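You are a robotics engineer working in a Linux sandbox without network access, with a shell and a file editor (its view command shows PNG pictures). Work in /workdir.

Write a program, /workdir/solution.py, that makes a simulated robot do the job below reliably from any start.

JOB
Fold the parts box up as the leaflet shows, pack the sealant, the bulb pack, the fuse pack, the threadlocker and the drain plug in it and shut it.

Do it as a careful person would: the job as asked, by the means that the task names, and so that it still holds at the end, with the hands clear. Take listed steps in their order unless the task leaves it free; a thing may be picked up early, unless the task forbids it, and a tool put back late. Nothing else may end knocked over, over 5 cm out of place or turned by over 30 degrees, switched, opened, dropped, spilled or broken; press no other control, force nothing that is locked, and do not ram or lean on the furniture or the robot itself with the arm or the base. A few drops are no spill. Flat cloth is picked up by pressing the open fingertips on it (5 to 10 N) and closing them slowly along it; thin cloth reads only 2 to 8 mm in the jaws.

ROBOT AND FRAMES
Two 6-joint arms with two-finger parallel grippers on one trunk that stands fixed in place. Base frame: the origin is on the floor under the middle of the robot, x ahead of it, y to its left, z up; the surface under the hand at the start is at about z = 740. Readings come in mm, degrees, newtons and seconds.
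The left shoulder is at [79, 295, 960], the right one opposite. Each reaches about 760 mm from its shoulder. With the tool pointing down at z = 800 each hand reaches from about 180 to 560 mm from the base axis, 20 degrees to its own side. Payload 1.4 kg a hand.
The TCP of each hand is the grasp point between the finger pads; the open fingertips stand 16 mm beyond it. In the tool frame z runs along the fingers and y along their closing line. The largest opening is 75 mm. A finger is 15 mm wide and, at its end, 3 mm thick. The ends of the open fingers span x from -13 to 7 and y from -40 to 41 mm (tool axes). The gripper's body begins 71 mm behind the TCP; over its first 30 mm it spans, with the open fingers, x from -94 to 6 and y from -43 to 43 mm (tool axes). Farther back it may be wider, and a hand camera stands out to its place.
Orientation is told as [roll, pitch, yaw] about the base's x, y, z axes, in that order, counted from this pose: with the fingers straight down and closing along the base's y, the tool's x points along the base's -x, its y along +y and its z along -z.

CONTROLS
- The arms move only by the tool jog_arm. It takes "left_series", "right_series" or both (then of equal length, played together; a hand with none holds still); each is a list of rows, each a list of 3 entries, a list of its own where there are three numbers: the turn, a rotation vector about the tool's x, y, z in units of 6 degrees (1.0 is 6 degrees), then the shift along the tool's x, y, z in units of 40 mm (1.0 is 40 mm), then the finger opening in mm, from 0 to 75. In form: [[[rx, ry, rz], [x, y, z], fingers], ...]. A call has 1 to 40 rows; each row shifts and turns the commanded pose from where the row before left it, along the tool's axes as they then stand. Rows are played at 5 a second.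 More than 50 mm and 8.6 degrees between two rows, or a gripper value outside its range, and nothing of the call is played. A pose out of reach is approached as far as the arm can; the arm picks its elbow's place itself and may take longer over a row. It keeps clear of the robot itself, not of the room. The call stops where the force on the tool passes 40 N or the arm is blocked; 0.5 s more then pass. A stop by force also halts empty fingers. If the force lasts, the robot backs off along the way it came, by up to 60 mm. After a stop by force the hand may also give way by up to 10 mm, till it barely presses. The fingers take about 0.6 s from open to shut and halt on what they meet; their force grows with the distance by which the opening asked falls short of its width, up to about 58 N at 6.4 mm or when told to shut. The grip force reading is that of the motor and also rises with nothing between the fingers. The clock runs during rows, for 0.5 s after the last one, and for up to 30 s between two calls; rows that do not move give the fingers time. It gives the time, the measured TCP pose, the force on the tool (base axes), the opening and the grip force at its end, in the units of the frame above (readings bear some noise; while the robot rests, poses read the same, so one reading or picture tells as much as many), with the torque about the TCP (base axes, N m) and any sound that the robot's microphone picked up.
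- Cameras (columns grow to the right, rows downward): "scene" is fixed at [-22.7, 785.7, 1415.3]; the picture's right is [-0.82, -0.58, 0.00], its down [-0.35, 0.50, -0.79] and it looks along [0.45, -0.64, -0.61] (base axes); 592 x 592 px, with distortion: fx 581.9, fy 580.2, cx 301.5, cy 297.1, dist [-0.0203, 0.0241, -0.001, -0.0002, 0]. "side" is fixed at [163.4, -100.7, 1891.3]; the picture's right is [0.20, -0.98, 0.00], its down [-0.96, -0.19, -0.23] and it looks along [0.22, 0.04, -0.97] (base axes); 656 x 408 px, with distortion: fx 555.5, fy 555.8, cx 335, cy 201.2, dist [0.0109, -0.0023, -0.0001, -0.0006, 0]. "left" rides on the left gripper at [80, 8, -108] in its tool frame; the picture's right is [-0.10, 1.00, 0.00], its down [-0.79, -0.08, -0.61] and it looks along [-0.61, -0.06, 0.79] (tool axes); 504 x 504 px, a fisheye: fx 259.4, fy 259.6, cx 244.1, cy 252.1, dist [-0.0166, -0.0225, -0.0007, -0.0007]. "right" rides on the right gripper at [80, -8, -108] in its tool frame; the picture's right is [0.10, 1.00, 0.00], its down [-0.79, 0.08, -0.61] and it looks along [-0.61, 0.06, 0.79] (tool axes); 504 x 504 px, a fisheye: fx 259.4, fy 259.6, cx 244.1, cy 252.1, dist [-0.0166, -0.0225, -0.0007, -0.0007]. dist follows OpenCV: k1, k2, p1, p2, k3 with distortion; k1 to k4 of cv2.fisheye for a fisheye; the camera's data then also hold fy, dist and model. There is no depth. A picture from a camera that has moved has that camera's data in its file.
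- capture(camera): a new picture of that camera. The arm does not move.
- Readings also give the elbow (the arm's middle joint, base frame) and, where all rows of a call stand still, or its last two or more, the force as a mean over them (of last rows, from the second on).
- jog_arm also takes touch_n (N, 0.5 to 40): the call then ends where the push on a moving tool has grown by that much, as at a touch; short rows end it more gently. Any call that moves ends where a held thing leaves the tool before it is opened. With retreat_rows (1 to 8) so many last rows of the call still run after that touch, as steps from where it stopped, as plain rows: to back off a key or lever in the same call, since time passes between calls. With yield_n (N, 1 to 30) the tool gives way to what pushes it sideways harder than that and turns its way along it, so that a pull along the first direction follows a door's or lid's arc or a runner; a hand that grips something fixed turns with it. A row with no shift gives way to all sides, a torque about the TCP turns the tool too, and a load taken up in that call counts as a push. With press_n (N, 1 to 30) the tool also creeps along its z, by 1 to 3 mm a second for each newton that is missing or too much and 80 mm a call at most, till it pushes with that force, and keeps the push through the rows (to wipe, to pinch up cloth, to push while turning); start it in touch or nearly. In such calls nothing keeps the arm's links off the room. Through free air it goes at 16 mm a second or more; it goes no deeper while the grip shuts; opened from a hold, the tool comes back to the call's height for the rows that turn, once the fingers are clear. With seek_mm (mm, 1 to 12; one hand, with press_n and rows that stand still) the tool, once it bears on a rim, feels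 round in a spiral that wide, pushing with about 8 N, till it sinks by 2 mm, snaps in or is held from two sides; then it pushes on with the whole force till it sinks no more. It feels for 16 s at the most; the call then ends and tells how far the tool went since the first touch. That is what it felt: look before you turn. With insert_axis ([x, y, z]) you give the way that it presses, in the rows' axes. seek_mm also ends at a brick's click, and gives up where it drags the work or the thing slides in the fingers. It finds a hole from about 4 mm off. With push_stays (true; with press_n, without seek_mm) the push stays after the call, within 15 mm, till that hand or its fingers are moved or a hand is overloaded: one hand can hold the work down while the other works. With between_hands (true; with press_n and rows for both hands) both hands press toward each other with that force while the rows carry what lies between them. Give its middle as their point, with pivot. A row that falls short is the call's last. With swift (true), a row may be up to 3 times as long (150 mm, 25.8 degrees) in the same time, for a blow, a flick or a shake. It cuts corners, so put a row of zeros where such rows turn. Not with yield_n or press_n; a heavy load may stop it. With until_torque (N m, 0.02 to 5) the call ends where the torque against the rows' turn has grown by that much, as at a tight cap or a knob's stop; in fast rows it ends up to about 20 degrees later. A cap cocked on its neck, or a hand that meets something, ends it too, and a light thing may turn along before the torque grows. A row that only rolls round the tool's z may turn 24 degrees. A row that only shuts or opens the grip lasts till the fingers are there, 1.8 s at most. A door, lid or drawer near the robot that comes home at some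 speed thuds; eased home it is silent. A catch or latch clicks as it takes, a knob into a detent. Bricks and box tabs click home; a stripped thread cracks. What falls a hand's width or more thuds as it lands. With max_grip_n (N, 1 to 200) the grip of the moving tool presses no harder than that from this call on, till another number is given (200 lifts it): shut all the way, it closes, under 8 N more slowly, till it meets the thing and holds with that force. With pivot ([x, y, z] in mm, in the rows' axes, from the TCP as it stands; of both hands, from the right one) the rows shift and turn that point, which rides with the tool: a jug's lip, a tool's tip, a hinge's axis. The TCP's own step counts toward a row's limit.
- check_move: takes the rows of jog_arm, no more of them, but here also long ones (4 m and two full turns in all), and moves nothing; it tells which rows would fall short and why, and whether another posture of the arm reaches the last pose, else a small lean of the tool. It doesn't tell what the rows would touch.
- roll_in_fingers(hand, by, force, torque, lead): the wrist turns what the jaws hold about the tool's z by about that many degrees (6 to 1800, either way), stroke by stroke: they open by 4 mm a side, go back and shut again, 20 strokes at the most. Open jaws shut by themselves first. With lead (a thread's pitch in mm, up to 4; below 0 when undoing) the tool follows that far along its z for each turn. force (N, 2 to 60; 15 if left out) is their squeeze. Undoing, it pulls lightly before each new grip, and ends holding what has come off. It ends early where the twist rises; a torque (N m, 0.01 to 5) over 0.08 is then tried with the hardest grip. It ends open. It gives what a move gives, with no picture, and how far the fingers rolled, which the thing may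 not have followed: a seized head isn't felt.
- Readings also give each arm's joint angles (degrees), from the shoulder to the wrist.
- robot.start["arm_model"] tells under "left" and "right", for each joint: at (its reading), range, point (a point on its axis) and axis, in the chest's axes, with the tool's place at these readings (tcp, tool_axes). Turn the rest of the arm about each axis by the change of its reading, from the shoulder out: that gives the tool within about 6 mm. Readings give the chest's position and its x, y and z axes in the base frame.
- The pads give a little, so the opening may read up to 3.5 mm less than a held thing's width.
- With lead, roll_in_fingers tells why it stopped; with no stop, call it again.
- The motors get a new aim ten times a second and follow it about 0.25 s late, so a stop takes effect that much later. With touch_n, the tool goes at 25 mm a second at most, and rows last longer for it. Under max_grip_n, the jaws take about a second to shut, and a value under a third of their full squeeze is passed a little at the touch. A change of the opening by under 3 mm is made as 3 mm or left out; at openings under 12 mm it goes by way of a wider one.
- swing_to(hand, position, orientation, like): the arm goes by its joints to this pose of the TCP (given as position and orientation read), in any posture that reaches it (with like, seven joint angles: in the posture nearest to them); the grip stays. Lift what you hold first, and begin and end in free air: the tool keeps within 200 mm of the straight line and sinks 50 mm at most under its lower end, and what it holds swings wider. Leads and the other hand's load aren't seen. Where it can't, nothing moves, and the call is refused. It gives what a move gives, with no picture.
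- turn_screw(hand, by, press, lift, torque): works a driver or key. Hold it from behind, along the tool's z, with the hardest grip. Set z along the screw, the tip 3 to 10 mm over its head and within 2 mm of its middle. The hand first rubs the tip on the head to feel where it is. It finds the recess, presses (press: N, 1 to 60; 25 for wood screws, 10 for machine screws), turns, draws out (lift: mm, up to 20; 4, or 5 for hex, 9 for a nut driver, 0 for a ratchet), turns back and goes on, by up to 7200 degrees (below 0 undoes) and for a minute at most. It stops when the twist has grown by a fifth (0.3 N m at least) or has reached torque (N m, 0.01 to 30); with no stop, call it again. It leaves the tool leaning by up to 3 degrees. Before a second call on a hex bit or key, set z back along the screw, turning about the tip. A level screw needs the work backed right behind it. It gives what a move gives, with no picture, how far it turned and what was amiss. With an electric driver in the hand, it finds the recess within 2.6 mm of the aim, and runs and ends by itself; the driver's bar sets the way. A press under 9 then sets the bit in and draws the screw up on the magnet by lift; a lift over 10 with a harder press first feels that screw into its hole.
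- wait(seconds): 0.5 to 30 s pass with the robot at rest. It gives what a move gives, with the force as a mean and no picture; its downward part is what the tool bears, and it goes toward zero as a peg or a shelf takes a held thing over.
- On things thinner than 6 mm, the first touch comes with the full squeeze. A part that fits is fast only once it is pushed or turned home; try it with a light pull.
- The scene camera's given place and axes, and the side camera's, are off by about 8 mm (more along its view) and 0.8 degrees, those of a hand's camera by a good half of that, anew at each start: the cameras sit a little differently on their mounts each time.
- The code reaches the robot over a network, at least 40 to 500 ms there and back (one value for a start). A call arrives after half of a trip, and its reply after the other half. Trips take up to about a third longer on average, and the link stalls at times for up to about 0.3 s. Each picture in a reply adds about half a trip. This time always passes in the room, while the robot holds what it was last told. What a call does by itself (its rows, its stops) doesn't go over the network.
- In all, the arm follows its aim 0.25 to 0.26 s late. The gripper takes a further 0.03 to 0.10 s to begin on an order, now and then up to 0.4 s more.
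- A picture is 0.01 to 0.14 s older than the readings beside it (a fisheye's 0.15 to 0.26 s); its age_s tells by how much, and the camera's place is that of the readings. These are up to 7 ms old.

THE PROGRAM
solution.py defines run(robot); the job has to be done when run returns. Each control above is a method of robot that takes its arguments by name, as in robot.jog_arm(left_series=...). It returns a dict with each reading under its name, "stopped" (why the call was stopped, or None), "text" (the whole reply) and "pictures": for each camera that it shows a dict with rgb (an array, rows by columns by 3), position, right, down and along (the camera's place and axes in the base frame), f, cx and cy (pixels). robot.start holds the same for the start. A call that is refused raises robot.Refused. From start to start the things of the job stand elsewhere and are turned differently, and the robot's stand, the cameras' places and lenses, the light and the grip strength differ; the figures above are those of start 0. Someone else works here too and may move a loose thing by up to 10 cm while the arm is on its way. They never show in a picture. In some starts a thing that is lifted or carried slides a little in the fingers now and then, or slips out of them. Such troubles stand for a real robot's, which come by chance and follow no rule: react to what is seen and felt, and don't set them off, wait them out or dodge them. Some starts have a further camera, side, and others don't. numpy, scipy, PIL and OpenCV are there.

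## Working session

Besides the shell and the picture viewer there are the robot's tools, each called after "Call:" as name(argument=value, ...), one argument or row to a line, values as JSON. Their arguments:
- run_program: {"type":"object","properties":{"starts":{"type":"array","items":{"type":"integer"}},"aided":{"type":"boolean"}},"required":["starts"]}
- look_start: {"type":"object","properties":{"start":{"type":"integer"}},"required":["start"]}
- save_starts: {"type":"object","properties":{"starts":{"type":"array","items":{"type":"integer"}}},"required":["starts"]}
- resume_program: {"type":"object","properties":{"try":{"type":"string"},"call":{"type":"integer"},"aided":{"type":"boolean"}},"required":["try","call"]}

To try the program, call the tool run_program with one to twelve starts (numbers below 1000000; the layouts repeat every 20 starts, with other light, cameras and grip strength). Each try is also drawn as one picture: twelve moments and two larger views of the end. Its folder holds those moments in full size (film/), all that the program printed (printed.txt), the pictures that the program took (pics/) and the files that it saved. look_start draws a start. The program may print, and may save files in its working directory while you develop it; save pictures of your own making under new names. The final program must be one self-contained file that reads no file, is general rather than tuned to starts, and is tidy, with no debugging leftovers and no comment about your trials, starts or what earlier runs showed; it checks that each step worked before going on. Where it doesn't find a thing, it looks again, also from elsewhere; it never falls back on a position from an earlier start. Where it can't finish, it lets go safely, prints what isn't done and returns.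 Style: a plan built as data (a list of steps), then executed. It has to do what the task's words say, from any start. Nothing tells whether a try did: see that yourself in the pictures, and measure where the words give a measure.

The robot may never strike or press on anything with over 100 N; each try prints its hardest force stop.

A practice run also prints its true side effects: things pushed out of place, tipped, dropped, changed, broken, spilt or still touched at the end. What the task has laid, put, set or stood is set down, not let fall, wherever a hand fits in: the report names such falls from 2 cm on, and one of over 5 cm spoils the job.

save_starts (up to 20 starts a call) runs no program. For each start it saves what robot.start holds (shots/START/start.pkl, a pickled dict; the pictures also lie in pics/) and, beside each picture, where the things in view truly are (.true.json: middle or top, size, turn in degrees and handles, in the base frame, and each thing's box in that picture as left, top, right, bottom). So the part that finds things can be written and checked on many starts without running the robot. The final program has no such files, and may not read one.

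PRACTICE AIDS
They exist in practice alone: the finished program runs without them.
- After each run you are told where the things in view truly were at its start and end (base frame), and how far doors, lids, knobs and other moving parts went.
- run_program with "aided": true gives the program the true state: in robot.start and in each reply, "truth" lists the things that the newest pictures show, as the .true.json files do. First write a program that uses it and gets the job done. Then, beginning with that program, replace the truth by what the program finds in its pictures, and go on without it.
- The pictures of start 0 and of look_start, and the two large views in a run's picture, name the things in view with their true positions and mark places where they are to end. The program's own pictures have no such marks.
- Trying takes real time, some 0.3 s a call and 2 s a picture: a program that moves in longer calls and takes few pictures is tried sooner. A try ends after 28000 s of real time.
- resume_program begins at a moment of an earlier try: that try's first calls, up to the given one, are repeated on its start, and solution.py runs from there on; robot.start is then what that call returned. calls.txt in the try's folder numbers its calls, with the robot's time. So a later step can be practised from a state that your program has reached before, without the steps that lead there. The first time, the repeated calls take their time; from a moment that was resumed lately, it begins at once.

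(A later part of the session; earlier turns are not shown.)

```bash
cd /workdir; cat src/p4_motion.py src/p5_bench.py
```

```text
# ---------------------------------------------------------------- moving the arms

# A waypoint: the true pose, the opening, the force to put on the work at the tool's point `at`,
# and a set-off of the joints on top of that.
Way = namedtuple("Way", "pose opening force at trim", defaults=(None, (0, 0, 0), fingertip(), 0))


def read_pose(reply, name):
    roll, pitch, yaw = reply[name + "_orientation"]
    return frame(rz(yaw) @ ry(pitch) @ rx(roll) @ FINGERS_DOWN, reply[name + "_position"])


class Arm:
    """One arm. Its joints are soft, so each command is set off for friction and for the force wanted."""

    def __init__(self, name, reply):
        self.name, self.side = name, SIDE[name]
        self.offsets = np.zeros(6)                      # true joint angles less the read ones
        self.mount = np.eye(4)                          # true camera pose in the reported one
        self.friction = vec(0.25, 0.65, 0.6, 0.45, 0.5, 0.35)
        self.heading = np.zeros(6)                      # which way each joint last went
        self.lean = np.zeros(6)                         # joint set-off that makes the force
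        self.opening = 75.0
        self.note(reply)
        self.sent = read_pose(reply, name)
        self.aim = self.pose

    def note(self, reply):
        self.read = joints_for(self.side, read_pose(reply, self.name))[0]
        self.force = np.array(reply[self.name + "_contact_force"])
        self.width = reply[self.name + "_grip_width"]

    @property
    def pose(self):
        return forward(self.side, self.read + self.offsets)

    def balls(self):
        return arm_balls(self.side, self.read + self.offsets, self.width)

    def miss(self, way):
        return norm(apply(self.pose, way.at) - apply(way.pose, way.at))

    def joints(self, pose):
        q, margin = joints_for(self.side, pose)
        if margin < 0.5:
            raise Trouble(f"the {self.name} arm does not reach {np.round(pose[:3, 3])}")
        return q

    def rows(self, ways, step, rotation):
        """The jog rows along the waypoints; the arm's aim moves on to the last one."""
        aim, lean, opening, heading, sent = self.aim, self.lean, self.opening, self.heading, self.sent
        previous, rows = joints_for(self.side, aim)[0] + lean, []
        for way in ways:
            torque = jacobian(self.side, self.joints(way.pose), way.at).T @ np.asarray(way.force, float)
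            new_lean = np.degrees(torque / JOINT_STIFFNESS) + way.trim
            new_opening = opening if way.opening is None else way.opening
            if new_opening > opening and opening == self.opening < self.width - 4:
                opening = max(new_opening, self.width)  # out of a grip the fingers open at once
            count = max(steps_between(aim, way.pose, step, rotation), math.ceil(abs(new_lean - lean).max() / 2.5))
            for k, pose in enumerate(between(aim, way.pose, count, way.at), 1):
                q = self.joints(pose) + lean + (new_lean - lean) * k / count
                heading = np.clip(heading + (q - previous) / 0.15, -1, 1)
                previous = q
                command = np.clip(q - self.offsets + heading * self.friction, *(JOINT_RANGE + (1, -1)).T)
                command[2] = max(command[2], ELBOW_BEND + 12)
                target = forward(self.side, command)
                fingers = opening + (new_opening - opening) * k / count
                for part in between(sent, target, steps_between(sent, target, 48, 8.3)):
                    move = inverse(sent) @ part
                    rows.append([(turn_of(move[:3, :3]) / 6).tolist(), (move[:3, 3] / 40).tolist(), float(fingers)])
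                    sent = part
            aim, lean, opening = way.pose, new_lean, new_opening
        self.aim, self.lean, self.opening, self.heading, self.sent = aim, lean, opening, heading, sent
        return rows


class Hands:
    """Both arms and the link to the robot."""

    def __init__(self, robot):
        self.robot = robot
        self.arms = {name: Arm(name, robot.start) for name in SIDE}
        self.heard = ""

    def other(self, arm):
        return self.arms["left" if arm.name == "right" else "right"]

    def note(self, reply):
        for arm in self.arms.values():
            arm.note(reply)
        self.heard += str(reply.get("sound") or "")

    def move(self, paths, step=8.0, rotation=5.0, still=0, **options):
        """Takes each arm along its waypoints, `step` mm a row, then stands for `still` rows."""
        rows = {arm: arm.rows(ways, step, rotation) for arm, ways in paths.items()}
        count = max(map(len, rows.values())) + still
        for arm, series in rows.items():
            series += [[[0, 0, 0], [0, 0, 0], float(arm.opening)]] * (count - len(series))
        for first in range(0, count, 40):
            series = {arm.name + "_series": rows[arm][first:first + 40] for arm in rows}
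            reply = self.robot.jog_arm(**series, **options)
            self.note(reply)
            short = [key for key in reply if "out of reach" in key]
            if reply["stopped"] or short:
                for arm in rows:
                    arm.sent, arm.aim = read_pose(reply, arm.name), arm.pose
                    arm.lean, arm.heading = np.zeros(6), np.zeros(6)
                raise Trouble(f"a move was cut short: {reply['stopped'] or reply[short[0]]}")


    def track(self, arm, ways, within=2.5, times=3, trim=0, **options):
        """Goes from waypoint to waypoint and works off what the arm falls short of each; gives the set-off reached."""
        for way in ways:
            for _ in range(times):
                self.move({arm: [way._replace(trim=trim)]}, **options)
                trim = trim + 0.8 * (arm.joints(way.pose) - arm.read - arm.offsets)
                if arm.miss(way) < within:
                    break
        return trim
# ---------------------------------------------------------------- the work place

class Bench:
    """The hands together with what is known of the things round them."""

    def __init__(self, robot):
        self.hands = Hands(robot)
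        self.arms = self.hands.arms
        self.box = None
        self.blocks = []                                # (low, high, pose) of things to keep off
        self.random = np.random.default_rng(1)

    def room(self, arm, q, opening):
        """How much more room than needed the arm has: to the other arm, the chest, the table and the rest."""
        balls = arm_balls(arm.side, q, opening)
        hand = balls[:HAND_BALL_COUNT + 4]
        lowest = (hand[:, 2] - hand[:, 3]).min() - TABLE
        gaps = [gap_to_balls(balls, self.hands.other(arm).balls()) - 28, gap_to_block(balls, *CHEST_PLATE) - 22,
                lowest - 30, self.box.gap(hand) - 22 if self.box and lowest < 290 else 99]
        return vec(*gaps, min([gap_to_block(balls, *block) for block in self.blocks], default=99) - 22)

    def route(self, arm, goal, opening):
        """Joint angles that lead to the goal without touching anything."""
        start = joints_for(arm.side, arm.aim)[0]
        need = np.minimum(0, np.minimum(self.room(arm, start, opening), self.room(arm, goal, opening)) - 3)

        def line(a, b):
            return np.linspace(a, b, int(abs(a - b).max() / 3.5) + 2)[1:]

        def free(a, b):
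            return all((self.room(arm, q, opening) >= need).all() and joints_for(arm.side, forward(arm.side, q))[1] > 0.5
                       for q in self.random.permutation(line(a, b)))

        def drawn_off(q, reach):
            shift = self.random.normal(vec(0, 0.3 * arm.side, 0.7) * reach, 0.4 * reach)
            drawn, margin = joints_for(arm.side, shifted(forward(arm.side, q), shift))
            return drawn if margin > 1 and free(q, drawn) else q

        if free(start, goal):
            return line(start, goal)
        for attempt in range(120):
            first, last = (drawn_off(q, 50 + 2 * attempt) for q in (start, goal))
            if free(first, last):
                return np.vstack([line(start, first), line(first, last), line(last, goal)])
        raise Trouble(f"the {arm.name} arm has no free way to {np.round(forward(arm.side, goal)[:3, 3])}")

    def travel(self, arm, way):
        """A quick move through free air."""
        opening = arm.opening if way.opening is None else way.opening
        route = self.route(arm, arm.joints(way.pose), max(opening, arm.opening))
        ways = [Way(forward(arm.side, q), way.opening) for q in route]
        self.hands.move({arm: ways}, step=45, rotation=8)

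    def move(self, arm, *ways, **options):
        self.hands.move({arm: ways}, **options)
```

```bash
cd /workdir; cat src/p6_fold.py; cat dev/proto.py dev/lib.py dev/mk.py dev/dry.py; cat dev/full1.py
```

```text
# ---------------------------------------------------------------- folding

class Folder:
    """The hand movements that fold the box. Poses are told in the box's frame."""

    def __init__(self, bench):
        self.bench, self.box = bench, bench.box
        names = ("left", "right") if self.box.mirrored else ("right", "left")
        self.front, self.back = (bench.arms[name] for name in names)

    def way(self, pose, opening=None, force=(0, 0, 0), at=fingertip()):
        flip = vec(1, -1, 1) if self.box.mirrored else 1
        return Way(self.box.tool_pose(pose), opening, self.box.pose[:3, :3] @ np.asarray(force, float), at * flip)

    def yaw_of(self, arm):
        """The yaw at which the fingers close across the box, with the camera on the arm's own side."""
        return 90 if arm is self.front else -90

    def raise_hand(self, arm, height):
        """Takes off any force, then lifts the fingertips straight up to that height."""
        rise = TABLE + height - apply(arm.aim, fingertip())[2]
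        self.bench.move(arm, Way(arm.aim), Way(shifted(arm.aim, Z * max(0, rise))), step=20)

    def hold(self, arm, x, y, pitch=40, above=75):
        """Presses the card on the table with the fingertips."""
        def at_height(z, force=0):
            return self.way(hand_pose((x, y, z), self.yaw_of(arm), pitch, at=vec(7, 0, 16)), 24, (0, 0, -force), vec(7, 0, 16))

        self.bench.travel(arm, at_height(above))
        self.bench.move(arm, at_height(12), step=20)
        self.bench.move(arm, at_height(2), at_height(2, 22), step=4)

    def break_crease(self, arm, name, along, yaw, pitch=0, angle=45, reach=None, press=21, grip=12.5, tilt=3.5):
        """Lifts a flat panel: one fingertip presses behind the crease, the other takes its edge, and the hand rolls."""
        panel = PANELS[name]
        out, axis = panel.outward, fold_axis(name)
        span = (reach or panel.length) + 8
        inner = -np.sign(rz(yaw)[:, 1] @ out)
        point = panel.hinge + abs(axis) * along - 8 * out + Z * (CARD / 2 - 1)

        push = -Z - 0.25 * out

        def rolled(by, opening, height=0, force=0, command=None):
            at = fingertip(inner, opening) + vec(6 * (pitch > 0), 0, 0)
            pose = about(point, axis, by - tilt) @ hand_pose(point, yaw, pitch, at=at)
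            return self.way(shifted(pose, Z * height), opening if command is None else command, force * push, at)

        wide, tight = min(75, span + 7), span - 3
        self.bench.travel(arm, rolled(0, wide, 35))
        self.bench.move(arm, rolled(0, wide, 9), step=20)
        self.bench.move(arm, rolled(0, wide), rolled(0, wide, force=press), step=4)
        self.bench.move(arm, rolled(0, tight, force=press, command=0), still=4, max_grip_n=grip)
        self.bench.move(arm, *(rolled(by, tight, force=press, command=0) for by in np.arange(6, angle + 1, 6)), step=12, rotation=6.5)
        self.bench.move(arm, rolled(angle, tight, force=press, command=wide), rolled(angle, wide), rolled(angle - 10, wide, 50), step=15)

    def fold_over(self, arm, name, along, yaw, pitch, lean, peak, dwell=0):
        """Takes a raised panel by its edge and folds it over, as far as `peak`."""
        panel, start = PANELS[name], self.box.angles[name]
        out, axis, length = panel.outward, fold_axis(name), panel.length
        hinge = panel.hinge + abs(axis) * along
        outer = np.sign(rz(yaw)[:, 1] @ out)
        at = fingertip(outer, 56) + vec(6, 0, 0)
        radius = length - 15

        def tip(u, z, tilt, push=0, angle=0):
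            point = hinge + u * out + z * Z
            c, s = cos_sin(angle)
            return self.way(about(point, axis, -tilt) @ hand_pose(point, yaw, pitch, at=at), 56, push * (c * Z - s * out), at)

        c, s = cos_sin(start)
        depth = min(length * s - 4, 15)
        clear = length * c + 9
        self.bench.travel(arm, tip(clear, length * s + 35, lean))
        self.bench.move(arm, tip(clear, length * s - depth, lean), step=15)
        ways = []
        for angle in np.arange(start, 90, 8):
            c, s = cos_sin(angle)
            share = (angle - start) / (90 - start)
            ways.append(tip(length * c - 9 + 9 * share, length * s - depth - (15 - depth) * share, lean, 2 + 2 * share, 90))
        for angle in np.linspace(90, peak, 9):
            c, s = cos_sin(angle)
            ways.append(tip(radius * c + 1.4 * s, radius * s - 1.4 * c, lean, 4 + (angle - 90) / 14, angle))
        self.bench.move(arm, *ways, step=8, still=1)
        self.peek(arm, name)
        if dwell:
            self.bench.hands.robot.wait(seconds=dwell)
            self.peek(arm, name)
        back = [tip(radius * cos_sin(angle)[0] + 2, radius * cos_sin(angle)[1] + 2, lean) for angle in np.arange(peak - 15, 75, -15)]
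        self.bench.move(arm, *back, tip(14, radius, lean), tip(14, length + 25, lean), step=14)

    def fold_ear(self, arm, side, end, peak, dwell=0, pitch=0):
        """Grips an ear of a standing side and turns it in about its crease, as far as `peak`."""
        s, e = {"far": 1, "near": -1}[side], {"back": 1, "front": -1}[end]
        wall = PANELS[side + " side"]
        lean = about(wall.hinge, fold_axis(side + " side"), min(self.box.angles[side + " side"], 86) - 90)
        hinge = vec(101.5 * s, 78.2 * e, 30)
        grip = hand_pose(hinge + Y * e * (39 + 5 * s), -90 * s * e, pitch)

        def turned(angle, opening, height=0):
            return self.way(shifted(lean @ about(hinge, Z, s * e * angle) @ grip, Z * height), opening)

        rest = self.box.angles[f"{side} {end} ear"]
        first = next((angle for angle in np.arange(rest, rest + 40, 4)
                      if joints_for(arm.side, turned(angle, 0).pose)[1] > 3), rest)
        wide = 30 + 1.5 * (first - rest)
        self.bench.travel(arm, turned(first, wide, 60))
        self.bench.move(arm, turned(first, wide), step=15)
        self.bench.move(arm, turned(first, 0), still=4, max_grip_n=25)
        self.peek(arm)
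        self.bench.move(arm, *(turned(angle, 0) for angle in np.linspace(first, peak, 16)[1:]), step=10, rotation=8, still=1)
        self.peek(arm)
        if dwell:
            self.bench.hands.robot.wait(seconds=dwell)
        self.bench.move(arm, *(turned(angle, 0) for angle in np.linspace(peak, 66, 7)[1:]), step=10, rotation=8.2)
        self.bench.move(arm, turned(66, 26), still=1, max_grip_n=200)
        self.bench.move(arm, turned(66, 26, 60), step=20)

    def on_inner_wall(self, wall, curl, along):
        """A point on the inner wall's outer face, `along` from its crease."""
        angles = dict.fromkeys(HINGED, 0) | {"front wall": wall, "wall top": curl / 2, "inner wall": curl / 2}
        return apply(panel_frames(angles)["inner wall"], (0, -141.3 - along, 0))

    def raise_front(self, x=-5, pitch=30, last=143):
        """Scoops under the inner wall's edge, grips it, curls it over and raises the front wall with it."""
        arm = self.front

        def scoop(point, opening=32, force=(0, 0, 0)):
            at = fingertip(-1, opening) + 6 * X
            return self.way(about(point, X, 45) @ hand_pose(point + x * X, 0, pitch, 0, at), opening, force, at)

        def held(wall, curl, opening=0, drawn=0):
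            point = self.on_inner_wall(wall, curl, 22 + drawn) + x * X
            pose = hand_pose(point, 0, pitch, 0, fingertip(-1, CARD) + 6 * X)
            return self.way(about(point, X, 90 - wall - curl) @ pose, opening)

        angles = self.box.angles
        edge = self.on_inner_wall(angles["front wall"], angles["wall top"] + angles["inner wall"], 50.9)
        self.bench.travel(arm, scoop(vec(0, -206, 40)))
        self.bench.move(arm, scoop(vec(0, -206, 10)), step=15)
        self.bench.move(arm, scoop(vec(0, -206, 2)), scoop(vec(0, -206, 2), force=(0, 0, -3)), step=4)
        self.bench.move(arm, scoop(vec(0, edge[1] + edge[2] + 8, 2), force=(0, 2, -2)),
                        scoop(self.on_inner_wall(8, 37, 22), force=(0, 2, 2)), held(8, 37, 4), step=5)
        self.bench.move(arm, held(8, 37), still=4, max_grip_n=40)
        self.peek(arm)
        self.bench.move(arm, *(held(8 + 10 * share, 37 + (last - 55) * share) for share in np.linspace(0, 1, 15)[1:]), step=8, rotation=7.5, still=12)
        self.peek(arm)
        self.bench.move(arm, *(held(wall, last - wall) for wall in np.linspace(18, 85, 10)[1:]), step=8, still=12)
        self.peek(arm)
        self.bench.move(arm, held(70, 64), held(55, 64), held(48, 62), step=10)
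        self.bench.move(arm, held(48, 62, 22), held(48, 62, 22, 55), step=15, max_grip_n=200)

    def roll_front(self, grip=25):
        """One finger holds the front wall upright while the other turns the inner wall down, till its tabs take."""
        arm = self.front

        def prongs(point, roll, opening=None, force=(0, 0), command=None):
            opening = opening or (point[1] + 86) / cos_sin(roll)[0]
            at = fingertip(1, opening)
            return self.way(hand_pose(point, 0, 0, roll, at), opening if command is None else command, (0, *force), at)

        angles = self.box.angles
        touch = self.on_inner_wall(angles["front wall"], angles["wall top"] + angles["inner wall"], 40)
        self.bench.travel(arm, prongs(touch + vec(0, -45, 25), 50, 52))
        self.bench.move(arm, prongs(touch + vec(0, -12, 8), 50, 52), step=15)
        ways = [prongs(touch, 50, 52), prongs(self.on_inner_wall(66, 64, 40), 52, 54, (2, -1)),
                prongs(self.on_inner_wall(82, 68, 40), 49, 58, (3, -2))]
        for curl, along, roll, force in ((78, 38, 40, (3, -3)), (88, 37, 33, (3, -4)), (98, 36, 26, (3, -4)), (108, 35, 20, (3, -4)), (120, 33, 12, (2, -4)),
                                         (135, 32, 4, (1, -4)), (150, 31, 0, (0, -3.5)), (165, 30, 0, (0, -2))):
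            ways.append(prongs(self.on_inner_wall(86, curl, along), roll, force=force))
        trim = 0
        for way in ways:
            trim = self.bench.hands.track(arm, [way], trim=trim, step=6)
            self.peek(arm, round(arm.miss(way), 1))
        self.bench.move(arm, prongs((0, -73, 23), 0, 10, (0, 0), 0), still=6, max_grip_n=grip)
        self.peek(arm)
        self.bench.move(arm, prongs((0, -63, 23), 0, 30), prongs((0, -63, 125), 0, 30), step=15, max_grip_n=200)

    def peek(self, arm, *names):
        pass
from lib import *
class F(Folder):
    def setup(s,tap): s.last={};s.lastp=0;s.tap=tap;s.fake=isinstance(tap.r,Fake)
    def see(s,*cams,pose=True,keep=True,**guess):
        got={}
        for c in cams:
            c={'f':s.front.name,'b':s.back.name}.get(c,c);r=s.tap.capture(camera=c);got.update(truth_into(s.box,r['truth'],pose))
        if keep: s.box.angles.update({n:guess[short(n)] for n in HINGED if short(n) in guess});s.box.angles.update(got)
        if not s.fake: print(f"#{len(s.tap.log)-1}",{short(n):round(v) for n,v in got.items() if abs(v-s.last.get(n,0))>1},*([] if norm(s.box.pose-s.lastp)<1 else [s.box.pose[:2,3],round(heading(s.box.pose))]));s.last.update({n:v for n,v in got.items() if abs(v-s.last.get(n,0))>1});s.lastp=s.box.pose
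    def peek(s,arm,*names):
        if not s.fake: print('  pk',*names,s.tip(arm),arm.force,arm.width,end=' ');s.see(arm.name,pose=False,keep=False)
    def tip(s,arm): return apply(inverse(s.box.pose)@arm.pose,fingertip())
    def drag(s,goals,N=10):
        b=s.bench;spots={s.front:(0,-165),s.back:(0,308)}
        loc=lambda arm,z,F=0:s.way(hand_pose((*spots[arm],z),s.yaw_of(arm),15,at=vec(7,0,16)),60,(0,0,-F),vec(7,0,16))
        for arm in spots: b.travel(arm,loc(arm,50))
        b.hands.move({a:[loc(a,10)] for a in spots},step=20);b.hands.move({a:[loc(a,2),loc(a,2,N)] for a in spots},step=4)
        for x,y,yaw in goals:
          goal=frame(rz(yaw),(x,y,740))@(MIRROR if s.box.mirrored else np.eye(4))
          for k in range(3):
            d=goal[:3,3]-s.box.pose[:3,3];M=goal@inverse(s.box.pose)
            if norm(d)<5 and abs(heading(M))<1.5: break
            n=int(max(norm(d)/7,abs(heading(M))/1.5))+1;paths={}
            for a in spots:
                Ts=[frame(None,d*i/n)@about(s.box.pose[:3,3],Z,heading(M)*i/n)@a.aim for i in range(n+1)]
                v=Ts[1][:3,3]-Ts[0][:3,3];paths[a]=[Way(T,None,vec(0,0,-N)+.55*N*v/norm(v),vec(7,0,16)) for T in Ts]
            b.hands.move(paths,step=20);s.box.pose=goal;s.see('side')
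        for a in spots: a.aim=shifted(a.pose,Z*3)
        b.hands.move({a:[Way(a.aim),Way(shifted(a.aim,Z*60))] for a in spots},step=20)
def begin(robot,pose=None):
    tap=Tap(robot);b=Bench(tap)
    for h,a in b.arms.items(): a.offsets=CAL0[h][0];a.aim=a.pose
    b.box=Box(frame(rz(3.2),(379,64,740)) if pose is None else pose)
    f=F(b);f.setup(tap)
    if f.fake: checked(b)
    tap.extra=lambda:dict(arms={h:{k:getattr(a,k) for k in('sent','aim','lean','heading','opening')} for h,a in b.arms.items()},pose=b.box.pose.copy(),angles=dict(b.box.angles))
    return tap,b,f
def park(f,arm):
    f.bench.travel(arm,Way(hand_pose((330,330*arm.side,940))))
def shift_item(b,arm,p,yaw,to):
    P=lambda p,z,g=None:Way(hand_pose((*p,740+z),yaw),g)
    b.travel(arm,P(p,60,75));b.move(arm,P(p,4),step=15);b.move(arm,P(p,4,0),still=3,max_grip_n=10)
    b.move(arm,P(p,16),P(to,16),P(to,4),step=25);b.move(arm,P(to,4,75),still=2,max_grip_n=200);b.move(arm,P(to,70),step=30)

def resume(robot,run,call):
    """call must be the last jog of a move"""
    import glob
    log=pickle.load(open(glob.glob(f'/workdir/runs/{run}*')[0]+'/log.pkl','rb'));x=log[call][1]['extra']
    if isinstance(robot,Fake): robot.start=log[call][2];robot.T={h:x['arms'][h]['sent'] for h in SIDE}
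    tap,b,f=begin(robot)
    tap.log=log[:call+1]
    for h,a in b.arms.items(): a.__dict__.update(x['arms'][h])
    for k in range(call,len(log)):
        if k>call and log[k][0]!='capture': x=log[k][1]['extra'];break
    b.box.pose=x['pose'];b.box.angles=x['angles']
    return tap,b,f
import sys,pickle,json,os
sys.path.insert(0,'/workdir/dev')
import mk
open('/tmp/all_%d.py'%os.getpid(),'w').write(mk.source())
exec(compile(mk.source(),'/tmp/all_%d.py'%os.getpid(),'exec'))
np.set_printoptions(precision=1,suppress=True,linewidth=200)
TN={'left side':'near side','right side':'far side','left front ear':'near front ear','right front ear':'far front ear','left back ear':'near back ear','right back ear':'far back ear','left lid wing':'near wing','right lid wing':'far wing','lid flap':'flap'}
def short(n): return {'far wing':'FWi','near wing':'NWi'}.get(n) or (''.join(w[0] for w in n.split()).upper() if ' ' in n else n)
CAL0={'left':(vec(0.09,0.68,-0.27,0.5,0.47,-3.48),vec(0.79,-2.75,-4.99,-0.04,-0.21,0.06)),
      'right':(vec(0.49,-0.1,0.82,-1.41,1.29,2.83),vec(2.04,3.91,1.78,0.05,0.04,0.1))}
class Tap:
    """logs every call"""
    def __init__(s,r): s.r=r;s.start=r.start;s.Refused=r.Refused;s.log=[('start',None,r.start)];s.extra=None
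    def __getattr__(s,n):
        def f(**k):
            r=getattr(s.r,n)(**k);s.log.append((n,dict(k,extra=s.extra() if s.extra else None),r))
            if r.get('sound'): print('   SOUND',len(s.log)-1,r['sound'])
            return r
        return f
    def save(s):
        if not isinstance(s.r,Fake): pickle.dump(s.log,open('log.pkl','wb'))
def truth_into(box,truth,pose=True):
    got={}
    for t in truth:
        if t['name']=='parts box' and pose:
            box.pose=frame(rz(t['yaw']),[*t['centre'][:2],740])
            if abs(t['yaw'])>90: box.pose=box.pose@np.diag([-1.,1,1,1])
        if 'now' in t:
            n=t['name'][10:];n=TN.get(n,n)
            if box.mirrored: n=n.replace('near','@').replace('far','near').replace('@','far')
            got[n]=t['now']
    return got
class Fake:
    fake=True
    class Refused(Exception): pass
    def __init__(s,i):
        s.start=pickle.load(open(f'/workdir/shots/{i}/start.pkl','rb'));s.T={h:read_pose(s.start,h) for h in SIDE};s.g={h:75 for h in SIDE};s.t=0
    def rep(s):
        r={'stopped':None,'text':'','clock':s.t,'pictures':s.start['pictures'],'truth':[]}
        for h in SIDE: r.update({h+'_position':s.T[h][:3,3],h+'_orientation':Rotation.from_matrix(s.T[h][:3,:3]@FINGERS_DOWN).as_euler('xyz',degrees=True),h+'_contact_force':[0,0,0],h+'_grip_width':s.g[h],h+'_finger_force':0})
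        return r
    def jog_arm(s,**k):
        for h in SIDE:
            for t,p,g in k.get(h+'_series',[]): s.T[h]=s.T[h]@frame(turn(np.array(t)*6),np.array(p)*40);s.g[h]=g
        s.t+=.9+.2*len(k.get('left_series') or k['right_series'])
        return s.rep()
    def capture(s,camera): return s.rep()
    def wait(s,seconds): return s.rep()
def checked(bench):
    """offline: wanted poses stand for the true ones; prints tight places"""
    H=bench.hands;mv=H.move;import traceback
    def move(paths,*a,**k):
        for arm,ways in paths.items():
            o=H.other(arm);ob=arm_balls(o.side,joints_for(o.side,o.aim)[0],o.opening);A=arm.aim;g=arm.opening;worst={}
            for w in ways:
                g=g if w.opening is None else w.opening
                for T in between(A,w.pose,steps_between(A,w.pose,20,8),w.at):
                    q,m=joints_for(arm.side,T);b=arm_balls(arm.side,q,g);body=b[FINGER_BALL_COUNT:]
                    for key,v,lim in (('arm',gap_to_balls(b,ob),18),('plate',gap_to_block(b,*CHEST_PLATE),16),('table',(body[:,2]-body[:,3]).min()-740,12),('box',bench.box.gap(body[:20]),6),('joint',m,4)):
                        if v<lim and v<worst.get(key,(99,))[0]: worst[key]=(round(v),q.round().astype(int).tolist() if key=='joint' else '')
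                A=w.pose
            if worst:
                fr=[f for f in traceback.extract_stack() if f.name not in('move','travel','<module>','f')][-1]
                print('  tight',arm.name,fr.name,fr.lineno,worst)
        mv(paths,*a,**k)
        for arm in H.arms.values(): arm.read=joints_for(arm.side,arm.aim)[0]-arm.offsets
    H.move=move
import glob
def source(): return ''.join(open(f).read() for f in sorted(glob.glob('/workdir/src/p*.py')))
import sys,runpy
from proto import *
ns=runpy.run_path(os.environ.get('S','/workdir/solution.py'))
for a in sys.argv[1:] or ['']:
    r=Fake(0);print('--',a)
    try: ns['run'](r,*([frame(None,(*map(float,a.split(',')),740))] if a else []))
    except Trouble as e:
        import traceback;print('TROUBLE',e,[(f.name,f.lineno) for f in traceback.extract_tb(e.__traceback__)][1:4])
    print('time',r.t)
import sys; sys.path.insert(0,'/workdir/dev')
from proto import *
def run(robot,pose=None):
    tap,b,f=begin(robot,pose);R,L=f.front,f.back
    def crack(arm,name,*a,**k):
        for n in range(3):
            f.break_crease(arm,name,*a,**k);print(name,tap.log[-2][2][arm.name+'_grip_width'],end=' ');f.see(arm.name,**{short(name):21})
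            if f.box.angles[name]+(name=='wall top')*f.box.angles['inner wall']>11: return
        raise Trouble('flat')
    try:
        park(f,L);shift_item(b,R,(421,-202),12,(340,-450))
        f.drag([(372,-60,0)]);f.see('side');park(f,L)
        crack(R,'wall top',-20,0,15,reach=57.8,angle=54)
        crack(R,'far side',-60,90,0)
        crack(R,'near side',-60,90,0,angle=42)
        park(f,R)
        crack(L,'far wing',10,-90,0)
        crack(L,'near wing',10,-90,0,angle=42)
        crack(L,'flap',0,0,0)
        f.hold(L,0,60)
        f.fold_over(R,'far side',-55,90,38,0,148,20);f.see('f',FS=80)
        f.fold_over(R,'near side',-55,90,38,0,148);f.see('f',NS=80)
        f.fold_over(R,'near side',-55,90,38,0,148);f.see('f',NS=80)
        f.fold_ear(R,1,24);f.see('f',FFE=80)
        f.fold_ear(R,-1,24);f.see('f',NFE=80)
        f.raise_front();f.see('f',FW=46,WT=22,IW=22)
    except Trouble as e: print('TROUBLE',e)
    finally: tap.save()
```

```bash
cd /workdir; cat solution.py; ls runs runs/032*; cat dev/show.py dev/tr.py; cat runs/032*/printed.txt | tail -40; python3 - <<'E'
import json
d=json.load(open('/workdir/shots/0/pics/000_scene.true.json')) if False else None
import glob
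print(glob.glob('/workdir/shots/0/pics/*'))
print(open(glob.glob('/workdir/shots/0/pics/*side.true.json')[0]).read()[:6000])
E
```

```text
import sys; sys.path.insert(0,'/workdir/dev')
from proto import *
def run(robot,pose=None):
    tap,b,f=resume(robot,'031',123);R,L=f.front,f.back
    try:
        f.roll_front();f.see('f','scene')
    except Trouble as e: print('TROUBLE',e)
    finally: tap.save()
runs:
002_start0
003_start0
004_start0
005_start0
006_start0
007_start0
008_start0
009_start0
010_start0
011_start0
012_start4
013_start0
014_start0
015_start0
016_start0
017_start0
018_start0
019_start0
020_start0
021_start0
022_start0
023_start0
024_start0
025_start0
026_start0
027_start0
028_start0
029_start0
030_start0
031_start0
032_start0

runs/032_start0:
calls.txt
film
film.png
log.pkl
pics
printed.txt
solution.py
import sys,pickle,cv2,numpy as np,glob
run=sorted(glob.glob('/workdir/runs/'+(sys.argv[1] if sys.argv[1]!='-' else '')+'*'))[-1]
log=pickle.load(open(run+'/log.pkl','rb'));cams=sys.argv[2].split(',')
lo=int(sys.argv[3]) if len(sys.argv)>3 else 0;hi=int(sys.argv[4]) if len(sys.argv)>4 else 9999
W=int(sys.argv[5]) if len(sys.argv)>5 else 380
ims=[]
for i,(k,a,r) in enumerate(log):
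    if k=='capture' and a['camera'] in cams and lo<=i<=hi:
        a=a['camera'];m=r['pictures'][a]['rgb'][:,:,::-1]
        if a=='scene' and 'start0' in run: m=m[170:450,220:500]
        if a=='side' and 'start0' in run: m=m[70:340,160:430]
        if a in('left','right'): m=m[::-1,::-1]
        m=cv2.resize(m,(W,W),interpolation=cv2.INTER_CUBIC).copy();cv2.putText(m,f'{i} {a}',(5,18),0,.6,(0,0,255),2);ims.append(m)
n=max(1,min(len(ims),1560//W))
while len(ims)%n: ims.append(ims[0]*0)
cv2.imwrite('/workdir/v/m.png',np.vstack([np.hstack(ims[i:i+n]) for i in range(0,len(ims),n)]))
from lib import *
import glob
run=sorted(glob.glob('/workdir/runs/'+(sys.argv[1] if sys.argv[1]!='-' else '')+'*'))[-1]
log=pickle.load(open(run+'/log.pkl','rb'));lo,hi=int(sys.argv[2]),int(sys.argv[3])
for i,(n,k,r) in enumerate(log):
    if lo<=i<=hi and n=='jog_arm':
        for h in SIDE:
            if h+'_series' in k:
                T=forward(SIDE[h],joints_for(SIDE[h],read_pose(r,h))[0]+CAL0[h][0])
                print(i,h[0],len(k[h+'_series']),'tip',apply(T,fingertip())-[0,0,740],'F',r[h+'_contact_force'],'w',r[h+'_grip_width'],r[h+'_finger_force'],r['stopped'] or '',r.get('sound',''))
  pk 1.9 [  -1.4 -134.6   60.9] [ 0.3 -1.8  0.9] 52.1 #127 {'IW': 51, 'WT': 10, 'flap': 19, 'FW': 41, 'FFE': 66, 'NFE': 67, 'NWi': 18, 'FWi': 17} [376. -59.] 0
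  pk 1.2 [ -1.  -93.4  66.3] [ 2.   0.  -1.2] 52.4 #130 {'IW': 64, 'WT': 12, 'FW': 59, 'FFE': 76, 'NFE': 75}
  pk 6.8 [ -0.4 -66.   54. ] [ 1.3 -2.9  6.5] 58.6 #134 {'WT': 10, 'IW': 59, 'FW': 84, 'FFE': 92, 'NFE': 93}
  pk 2.5 [  1.  -64.6  52.5] [-1.2  0.2  1.6] 53.5 #137 {'IW': 62, 'FW': 91, 'FFE': 102, 'NFE': 104}
  pk 2.5 [  0.4 -64.2  53.3] [-3.9 -0.2  7.3] 50.8 #140 {'IW': 64, 'FFE': 104, 'NFE': 106}
  pk 5.9 [  0.8 -60.6  51.2] [3.3 2.2 8.9] 47.0 #144 {'IW': 66, 'FW': 95, 'FFE': 112, 'NFE': 114}
  pk 7.6 [  1.3 -61.6  50.2] [-0.2  0.  16.8] 43.2 #148 {'WT': 13, 'IW': 69, 'FFE': 114, 'NFE': 116}
  pk 9.0 [  0.2 -64.6  49.1] [-2.1  1.1 28. ] 38.1 #152 {'WT': 15, 'IW': 72, 'NFE': 117}
TROUBLE a move was cut short: stopped in row 1 (right hand): the force on the tool passed its limit at 43 N (the readings are from after the stop); the commanded pose is now the measured one
['/workdir/shots/0/pics/000_scene.png', '/workdir/shots/0/pics/000_left.json', '/workdir/shots/0/pics/000_left.png', '/workdir/shots/0/pics/000_side.true.json', '/workdir/shots/0/pics/000_scene.json', '/workdir/shots/0/pics/000_scene.true.json', '/workdir/shots/0/pics/000_right.true.json', '/workdir/shots/0/pics/000_right.png', '/workdir/shots/0/pics/000_left.true.json', '/workdir/shots/0/pics/000_side.json', '/workdir/shots/0/pics/000_right.json', '/workdir/shots/0/pics/000_side.png']
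{"time_s": 0.0, "things": [{"name": "parts box", "centre": [379.0, 64.0, 741.0], "size": [203.0, 163.0, 3.0], "yaw": 3.0, "tilt": 0, "foot_top_z": [740.0, 743.0], "box": [235, 158, 327, 262]}, {"name": "sealant", "centre": [486.0, -311.0, 751.0], "size": [105.0, 30.0, 22.0], "yaw": 105.0, "tilt": 0, "foot_top_z": [740.0, 762.0], "box": [439, 182, 494, 202]}, {"name": "parts box inside", "top": [379.0, 66.0, 743.0], "size": [176.0, 126.0], "yaw": 3.0}, {"name": "bulb pack", "centre": [421.0, -202.0, 751.0], "size": [70.0, 36.0, 23.0], "yaw": 12.0, "tilt": 0, "foot_top_z": [740.0, 763.0], "box": [400, 195, 420, 230]}, {"name": "fuse pack", "centre": [570.0, -217.0, 749.0], "size": [60.0, 40.0, 18.0], "yaw": -45.0, "tilt": 0, "foot_top_z": [740.0, 758.0], "box": [411, 131, 445, 163]}, {"name": "threadlocker", "centre": [595.0, 478.0, 750.0], "size": [83.0, 32.0, 20.0], "yaw": -70.0, "tilt": 0, "foot_top_z": [740.0, 760.0], "box": [98, 72, 137, 85]}, {"name": "drain plug", "centre": [497.0, 384.0, 751.0], "size": [20.0, 20.0, 23.0], "yaw": 11.0, "tilt": 0, "foot_top_z": [740.0, 763.0]}, {"name": "parts box back wall", "centre": [373.0, 172.0, 741.0], "moves": "turns", "axis": [1.0, 0.06, 0.0], "pivot": [375.0, 146.0, 741.0], "now": -0.0, "shut_open": [90.0, 0.0], "box": [208, 154, 251, 251]}, {"name": "parts box lid", "centre": [367.0, 275.0, 741.0], "moves": "turns", "axis": [1.0, 0.06, 0.0], "pivot": [372.0, 198.0, 741.0], "now": 0.0, "shut_open": [90.0, 0.0], "box": [137, 154, 226, 246]}, {"name": "parts box left lid wing", "centre": [250.0, 272.0, 741.0], "handles": [[233.0, 283.0, 741.0]], "moves": "turns", "axis": [-0.06, 1.0, 0.0], "pivot": [270.0, 270.0, 741.0], "now": 0.0, "shut_open": [90.0, 0.0], "box": [140, 236, 207, 263]}, {"name": "parts box left back ear", "centre":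 [245.0, 164.0, 741.0], "handles": [[255.0, 187.0, 741.0]], "moves": "turns", "axis": [1.0, 0.06, 0.0], "pivot": [246.0, 135.0, 741.0], "now": 0.0, "shut_open": [90.0, 0.0], "box": [203, 249, 236, 276]}, {"name": "parts box lid flap", "centre": [362.0, 373.0, 741.0], "handles": [[361.0, 388.0, 741.0]], "moves": "turns", "axis": [1.0, 0.06, 0.0], "pivot": [363.0, 351.0, 741.0], "now": 0.0, "shut_open": [90.0, 0.0], "box": [123, 176, 148, 233]}, {"name": "parts box right lid wing", "centre": [484.0, 285.0, 741.0], "handles": [[500.0, 298.0, 741.0]], "moves": "turns", "axis": [0.06, -1.0, 0.0], "pivot": [464.0, 280.0, 741.0], "now": 0.0, "shut_open": [90.0, 0.0], "box": [210, 141, 224, 156]}, {"name": "parts box right back ear", "centre": [501.0, 179.0, 741.0], "handles": [[495.0, 201.0, 741.0]], "moves": "turns", "axis": [1.0, 0.06, 0.0], "pivot": [503.0, 149.0, 741.0], "now": 0.0, "shut_open": [90.0, 0.0], "box": [226, 133, 257, 157]}, {"name": "parts box left side", "centre": [251.0, 57.0, 741.0], "moves": "turns", "axis": [-0.06, 1.0, 0.0], "pivot": [278.0, 58.0, 741.0], "now": 0.0, "shut_open": [90.0, 0.0], "box": [231, 251, 311, 288]}, {"name": "parts box right side", "centre": [507.0, 71.0, 741.0], "moves": "turns", "axis": [0.06, -1.0, 0.0], "pivot": [480.0, 70.0, 741.0], "now": 0.0, "shut_open": [90.0, 0.0], "box": [253, 135, 328, 168]}]}
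```

View /workdir/start0/pics/000_scene.png

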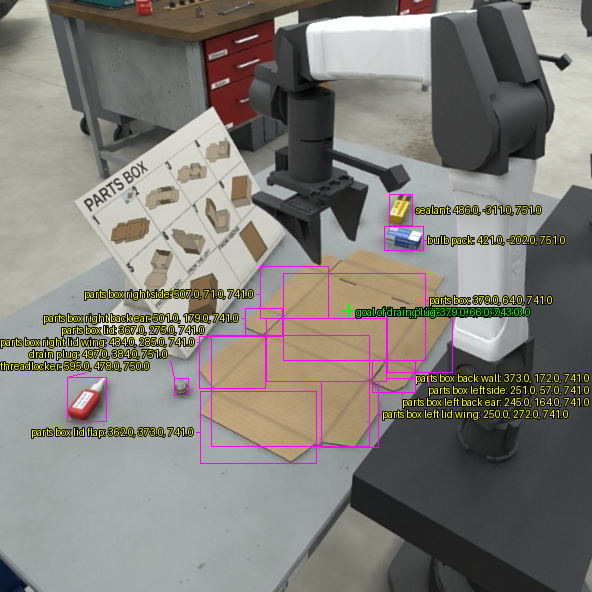

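```bash
cd /workdir/dev; python3 show.py 032 right,scene 124 200 380; python3 tr.py 032 124 200; python3 - <<'E'
import pickle
log=pickle.load(open('/workdir/runs/032_start0/log.pkl','rb'))
for t in log[152][2]['truth']:
    if 'now' in t: print(t['name'],t['now'],t['shut_open'],t['pivot'],t['centre'])
E
```

```text
124 r 33 tip [ 374.7 -239.6   86.4] F [0.2, -0.7, 1.8] w 52.1 0.0  
125 r 3 tip [ 373.7 -205.1   67.5] F [-2.0, 1.1, 1.5] w 52.1 0.0  
126 r 3 tip [ 374.6 -193.6   60.9] F [0.3, -1.8, 0.9] w 52.1 0.1  
128 r 7 tip [ 374.1 -152.5   64.6] F [3.3, -2.9, -0.1] w 52.1 0.1  
129 r 1 tip [ 375.  -152.4   66.3] F [2.0, 0.0, -1.2] w 52.4 0.1  
131 r 5 tip [ 375.8 -131.1   71.7] F [2.7, -4.9, 5.6] w 58.1 0.0  
132 r 1 tip [ 375.3 -126.4   72.3] F [-1.2, -5.5, 11.0] w 57.8 0.1  
133 r 1 tip [ 375.6 -125.    54. ] F [1.3, -2.9, 6.5] w 58.6 2.4  
135 r 2 tip [ 376.3 -121.2   52.4] F [-0.6, -0.8, 3.3] w 53.5 0.8  
136 r 1 tip [ 377.  -123.6   52.5] F [-1.2, 0.2, 1.6] w 53.5 1.2  
138 r 2 tip [ 376.2 -122.3   54.1] F [-1.8, -0.4, 4.2] w 50.8 1.1  
139 r 1 tip [ 376.4 -123.2   53.3] F [-3.9, -0.2, 7.3] w 50.8 2.1  
141 r 2 tip [ 376.1 -117.4   52.2] F [-4.3, -0.9, 9.1] w 47.0 1.4  
142 r 1 tip [ 376.3 -118.1   51.7] F [3.3, 0.7, 7.4] w 47.0 3.5  
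143 r 1 tip [ 376.8 -119.6   51.2] F [3.3, 2.2, 8.9] w 47.0 2.8  
145 r 2 tip [ 376.9 -119.2   51.9] F [-0.9, -0.7, 12.5] w 43.2 2.6  
146 r 1 tip [ 377.2 -120.8   50.8] F [-2.4, -1.1, 15.0] w 43.2 3.1  
147 r 1 tip [ 377.3 -120.6   50.2] F [-0.2, 0.0, 16.8] w 43.2 3.5  
149 r 2 tip [ 378.3 -122.3   52.4] F [-5.4, 0.5, 19.3] w 37.8 3.0  
150 r 1 tip [ 377.3 -122.9   50.8] F [0.2, 1.1, 26.7] w 37.8 3.9  
151 r 1 tip [ 376.2 -123.6   49.1] F [-2.1, 1.1, 28.0] w 38.1 4.6  
153 r 2 tip [ 376.3 -124.    47.6] F [-5.5, 1.5, 31.4] w 35.4 17.5  
154 r 1 tip [ 375.  -125.2   46.3] F [-0.1, 2.3, 35.9] w 35.4 17.1  
155 r 1 tip [ 369.4 -121.2   55.1] F [-1.3, 0.3, 4.1] w 35.4 1.1 stopped in row 1 (right hand): the force on the tool passed its limit at 43 N (the readings are from after the stop); the commanded pose is now the measured one 
parts box wall top 14.7 [90.0, 0.0] [376.0, -137.0, 794.0] [376.0, -136.0, 798.0]
parts box inner wall 72.0 [90.0, 0.0] [376.0, -134.0, 801.0] [376.0, -108.0, 800.0]
parts box lid -0.0 [90.0, 0.0] [375.0, 75.0, 741.0] [375.0, 152.0, 741.0]
parts box front wall 94.7 [90.0, 0.0] [376.0, -141.0, 741.0] [376.0, -139.0, 768.0]
parts box lid flap 18.7 [90.0, 0.0] [375.0, 228.0, 741.0] [375.0, 249.0, 749.0]
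parts box right front ear 115.1 [90.0, 0.0] [483.0, -138.0, 768.0] [457.0, -125.0, 773.0]
parts box left front ear 117.3 [90.0, 0.0] [268.0, -138.0, 768.0] [294.0, -124.0, 773.0]
parts box left lid wing 17.7 [90.0, 0.0] [278.0, 152.0, 741.0] [259.0, 155.0, 748.0]
parts box right lid wing 16.8 [90.0, 0.0] [472.0, 152.0, 741.0] [492.0, 155.0, 747.0]
```

View /workdir/v/m.png

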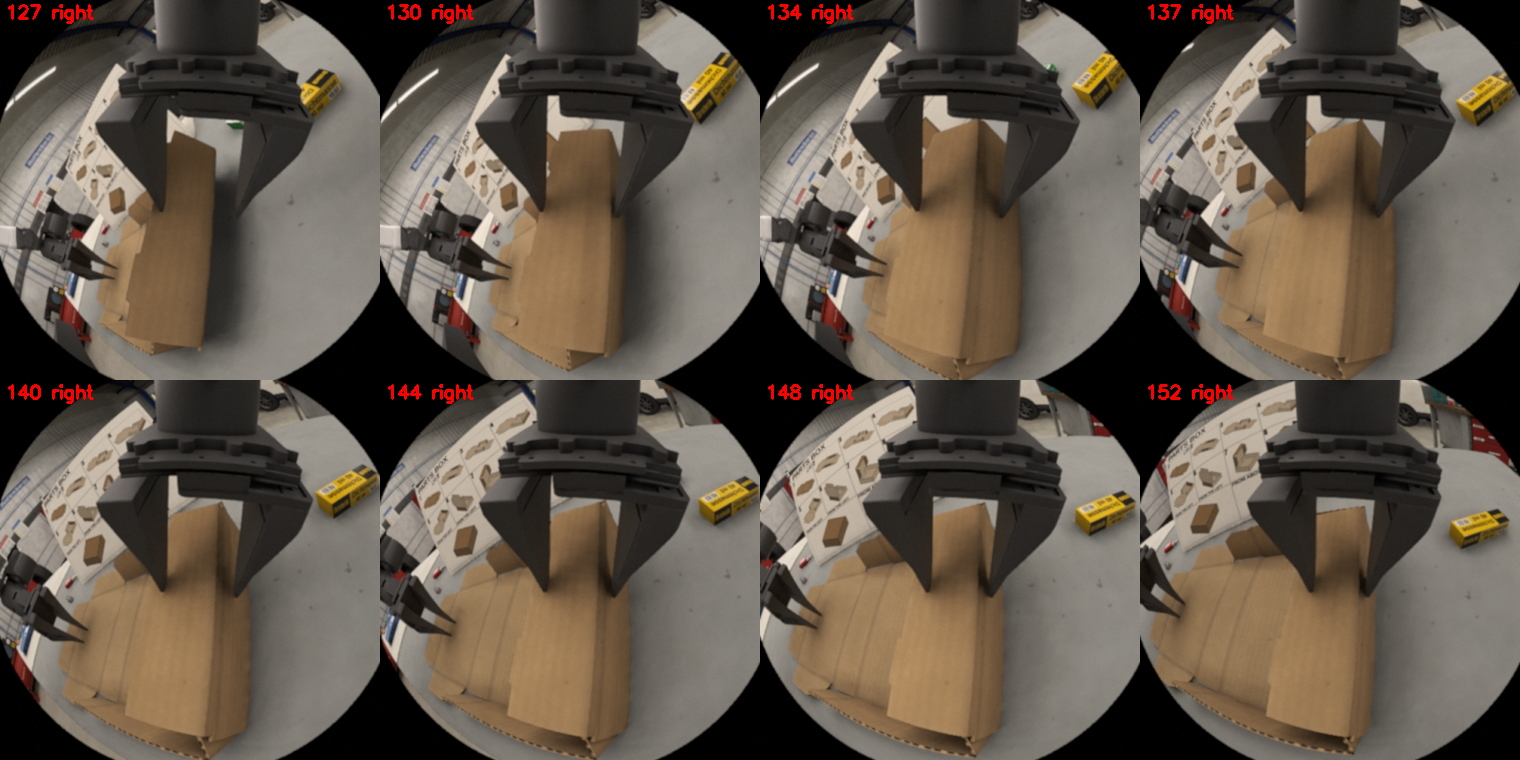

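```bash
cd /workdir; python3 - <<'E'
import re
s=open('src/p6_fold.py').read()
s=s.replace('''        angles = dict.fromkeys(HINGED, 0) | {"front wall": wall, "wall top": curl / 2, "inner wall": curl / 2}
''','''        top = np.interp(curl, (0, 40, 115, 180), (0, 10, 20, 90))
        angles = dict.fromkeys(HINGED, 0) | {"front wall": wall, "wall top": top, "inner wall": curl - top}
''')
a=s.index('    def roll_front');b=s.index('    def peek')
s=s[:a]+'''    def roll_front(self, grip=25, along=35):
        """One fingertip turns the inner wall down over the ears; then both fingers squeeze it home."""
        arm = self.front

        def prongs(point, roll, opening, force=(0, 0), command=None):
            at = fingertip(1, opening)
            return self.way(hand_pose(point, 0, 0, roll, at), opening if command is None else command, (0, *force), at)

        angles = self.box.angles
        touch = self.on_inner_wall(angles["front wall"], angles["wall top"] + angles["inner wall"], along)
        self.bench.travel(arm, prongs(touch + vec(0, -45, 25), 45, 60))
        self.bench.move(arm, prongs(touch + vec(0, -12, 8), 45, 60), step=15)
        ways = [prongs(touch, 45, 60)]
        for wall, facing, roll, opening, force in ((48, 125, 35, 60, (2, -2)), (52, 145, 25, 60, (2.5, -4)), (57, 162, 15, 60, (2, -6)), (62, 176, 8, 60, (1.5, -7)),
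                                          (67, 190, 3, 58, (0.5, -7)), (72, 205, 0, 54, (0, -7)), (78, 222, 0, 46, (-1, -6)), (83, 240, 0, 36, (-2, -4))):
            ways.append(prongs(self.on_inner_wall(wall, facing - wall, along), roll, opening, force))
        trim = 0
        for way in ways:
            trim = self.bench.hands.track(arm, [way], trim=trim, step=6, times=2)
            self.peek(arm, round(arm.miss(way), 1))
        self.bench.move(arm, prongs((0, -73, 21), 0, 10, (0, 0), 0), still=6, max_grip_n=grip)
        self.peek(arm)
        self.bench.move(arm, prongs((0, -63, 23), 0, 30), still=3, max_grip_n=200)
        self.peek(arm)

'''+s[b:]
open('src/p6_fold.py','w').write(s)
E
cd dev; python3 dry.py
```

```text
-- 
  tight right track 423 {'box': (4, '')}
  tight right roll_front 657 {'box': (-2, '')}
  tight right roll_front 659 {'box': (0, '')}
time 25.300000000000004
```

Call:
resume_program(
  try="031",
  call=123,
  aided=true,
)

```text
refused: try: one of 021_start0, 022_start0, 023_start0, 024_start0, 025_start0, 026_start0, 027_start0, 028_start0, 029_start0, 030_start0, 031_start0, 032_start0
```

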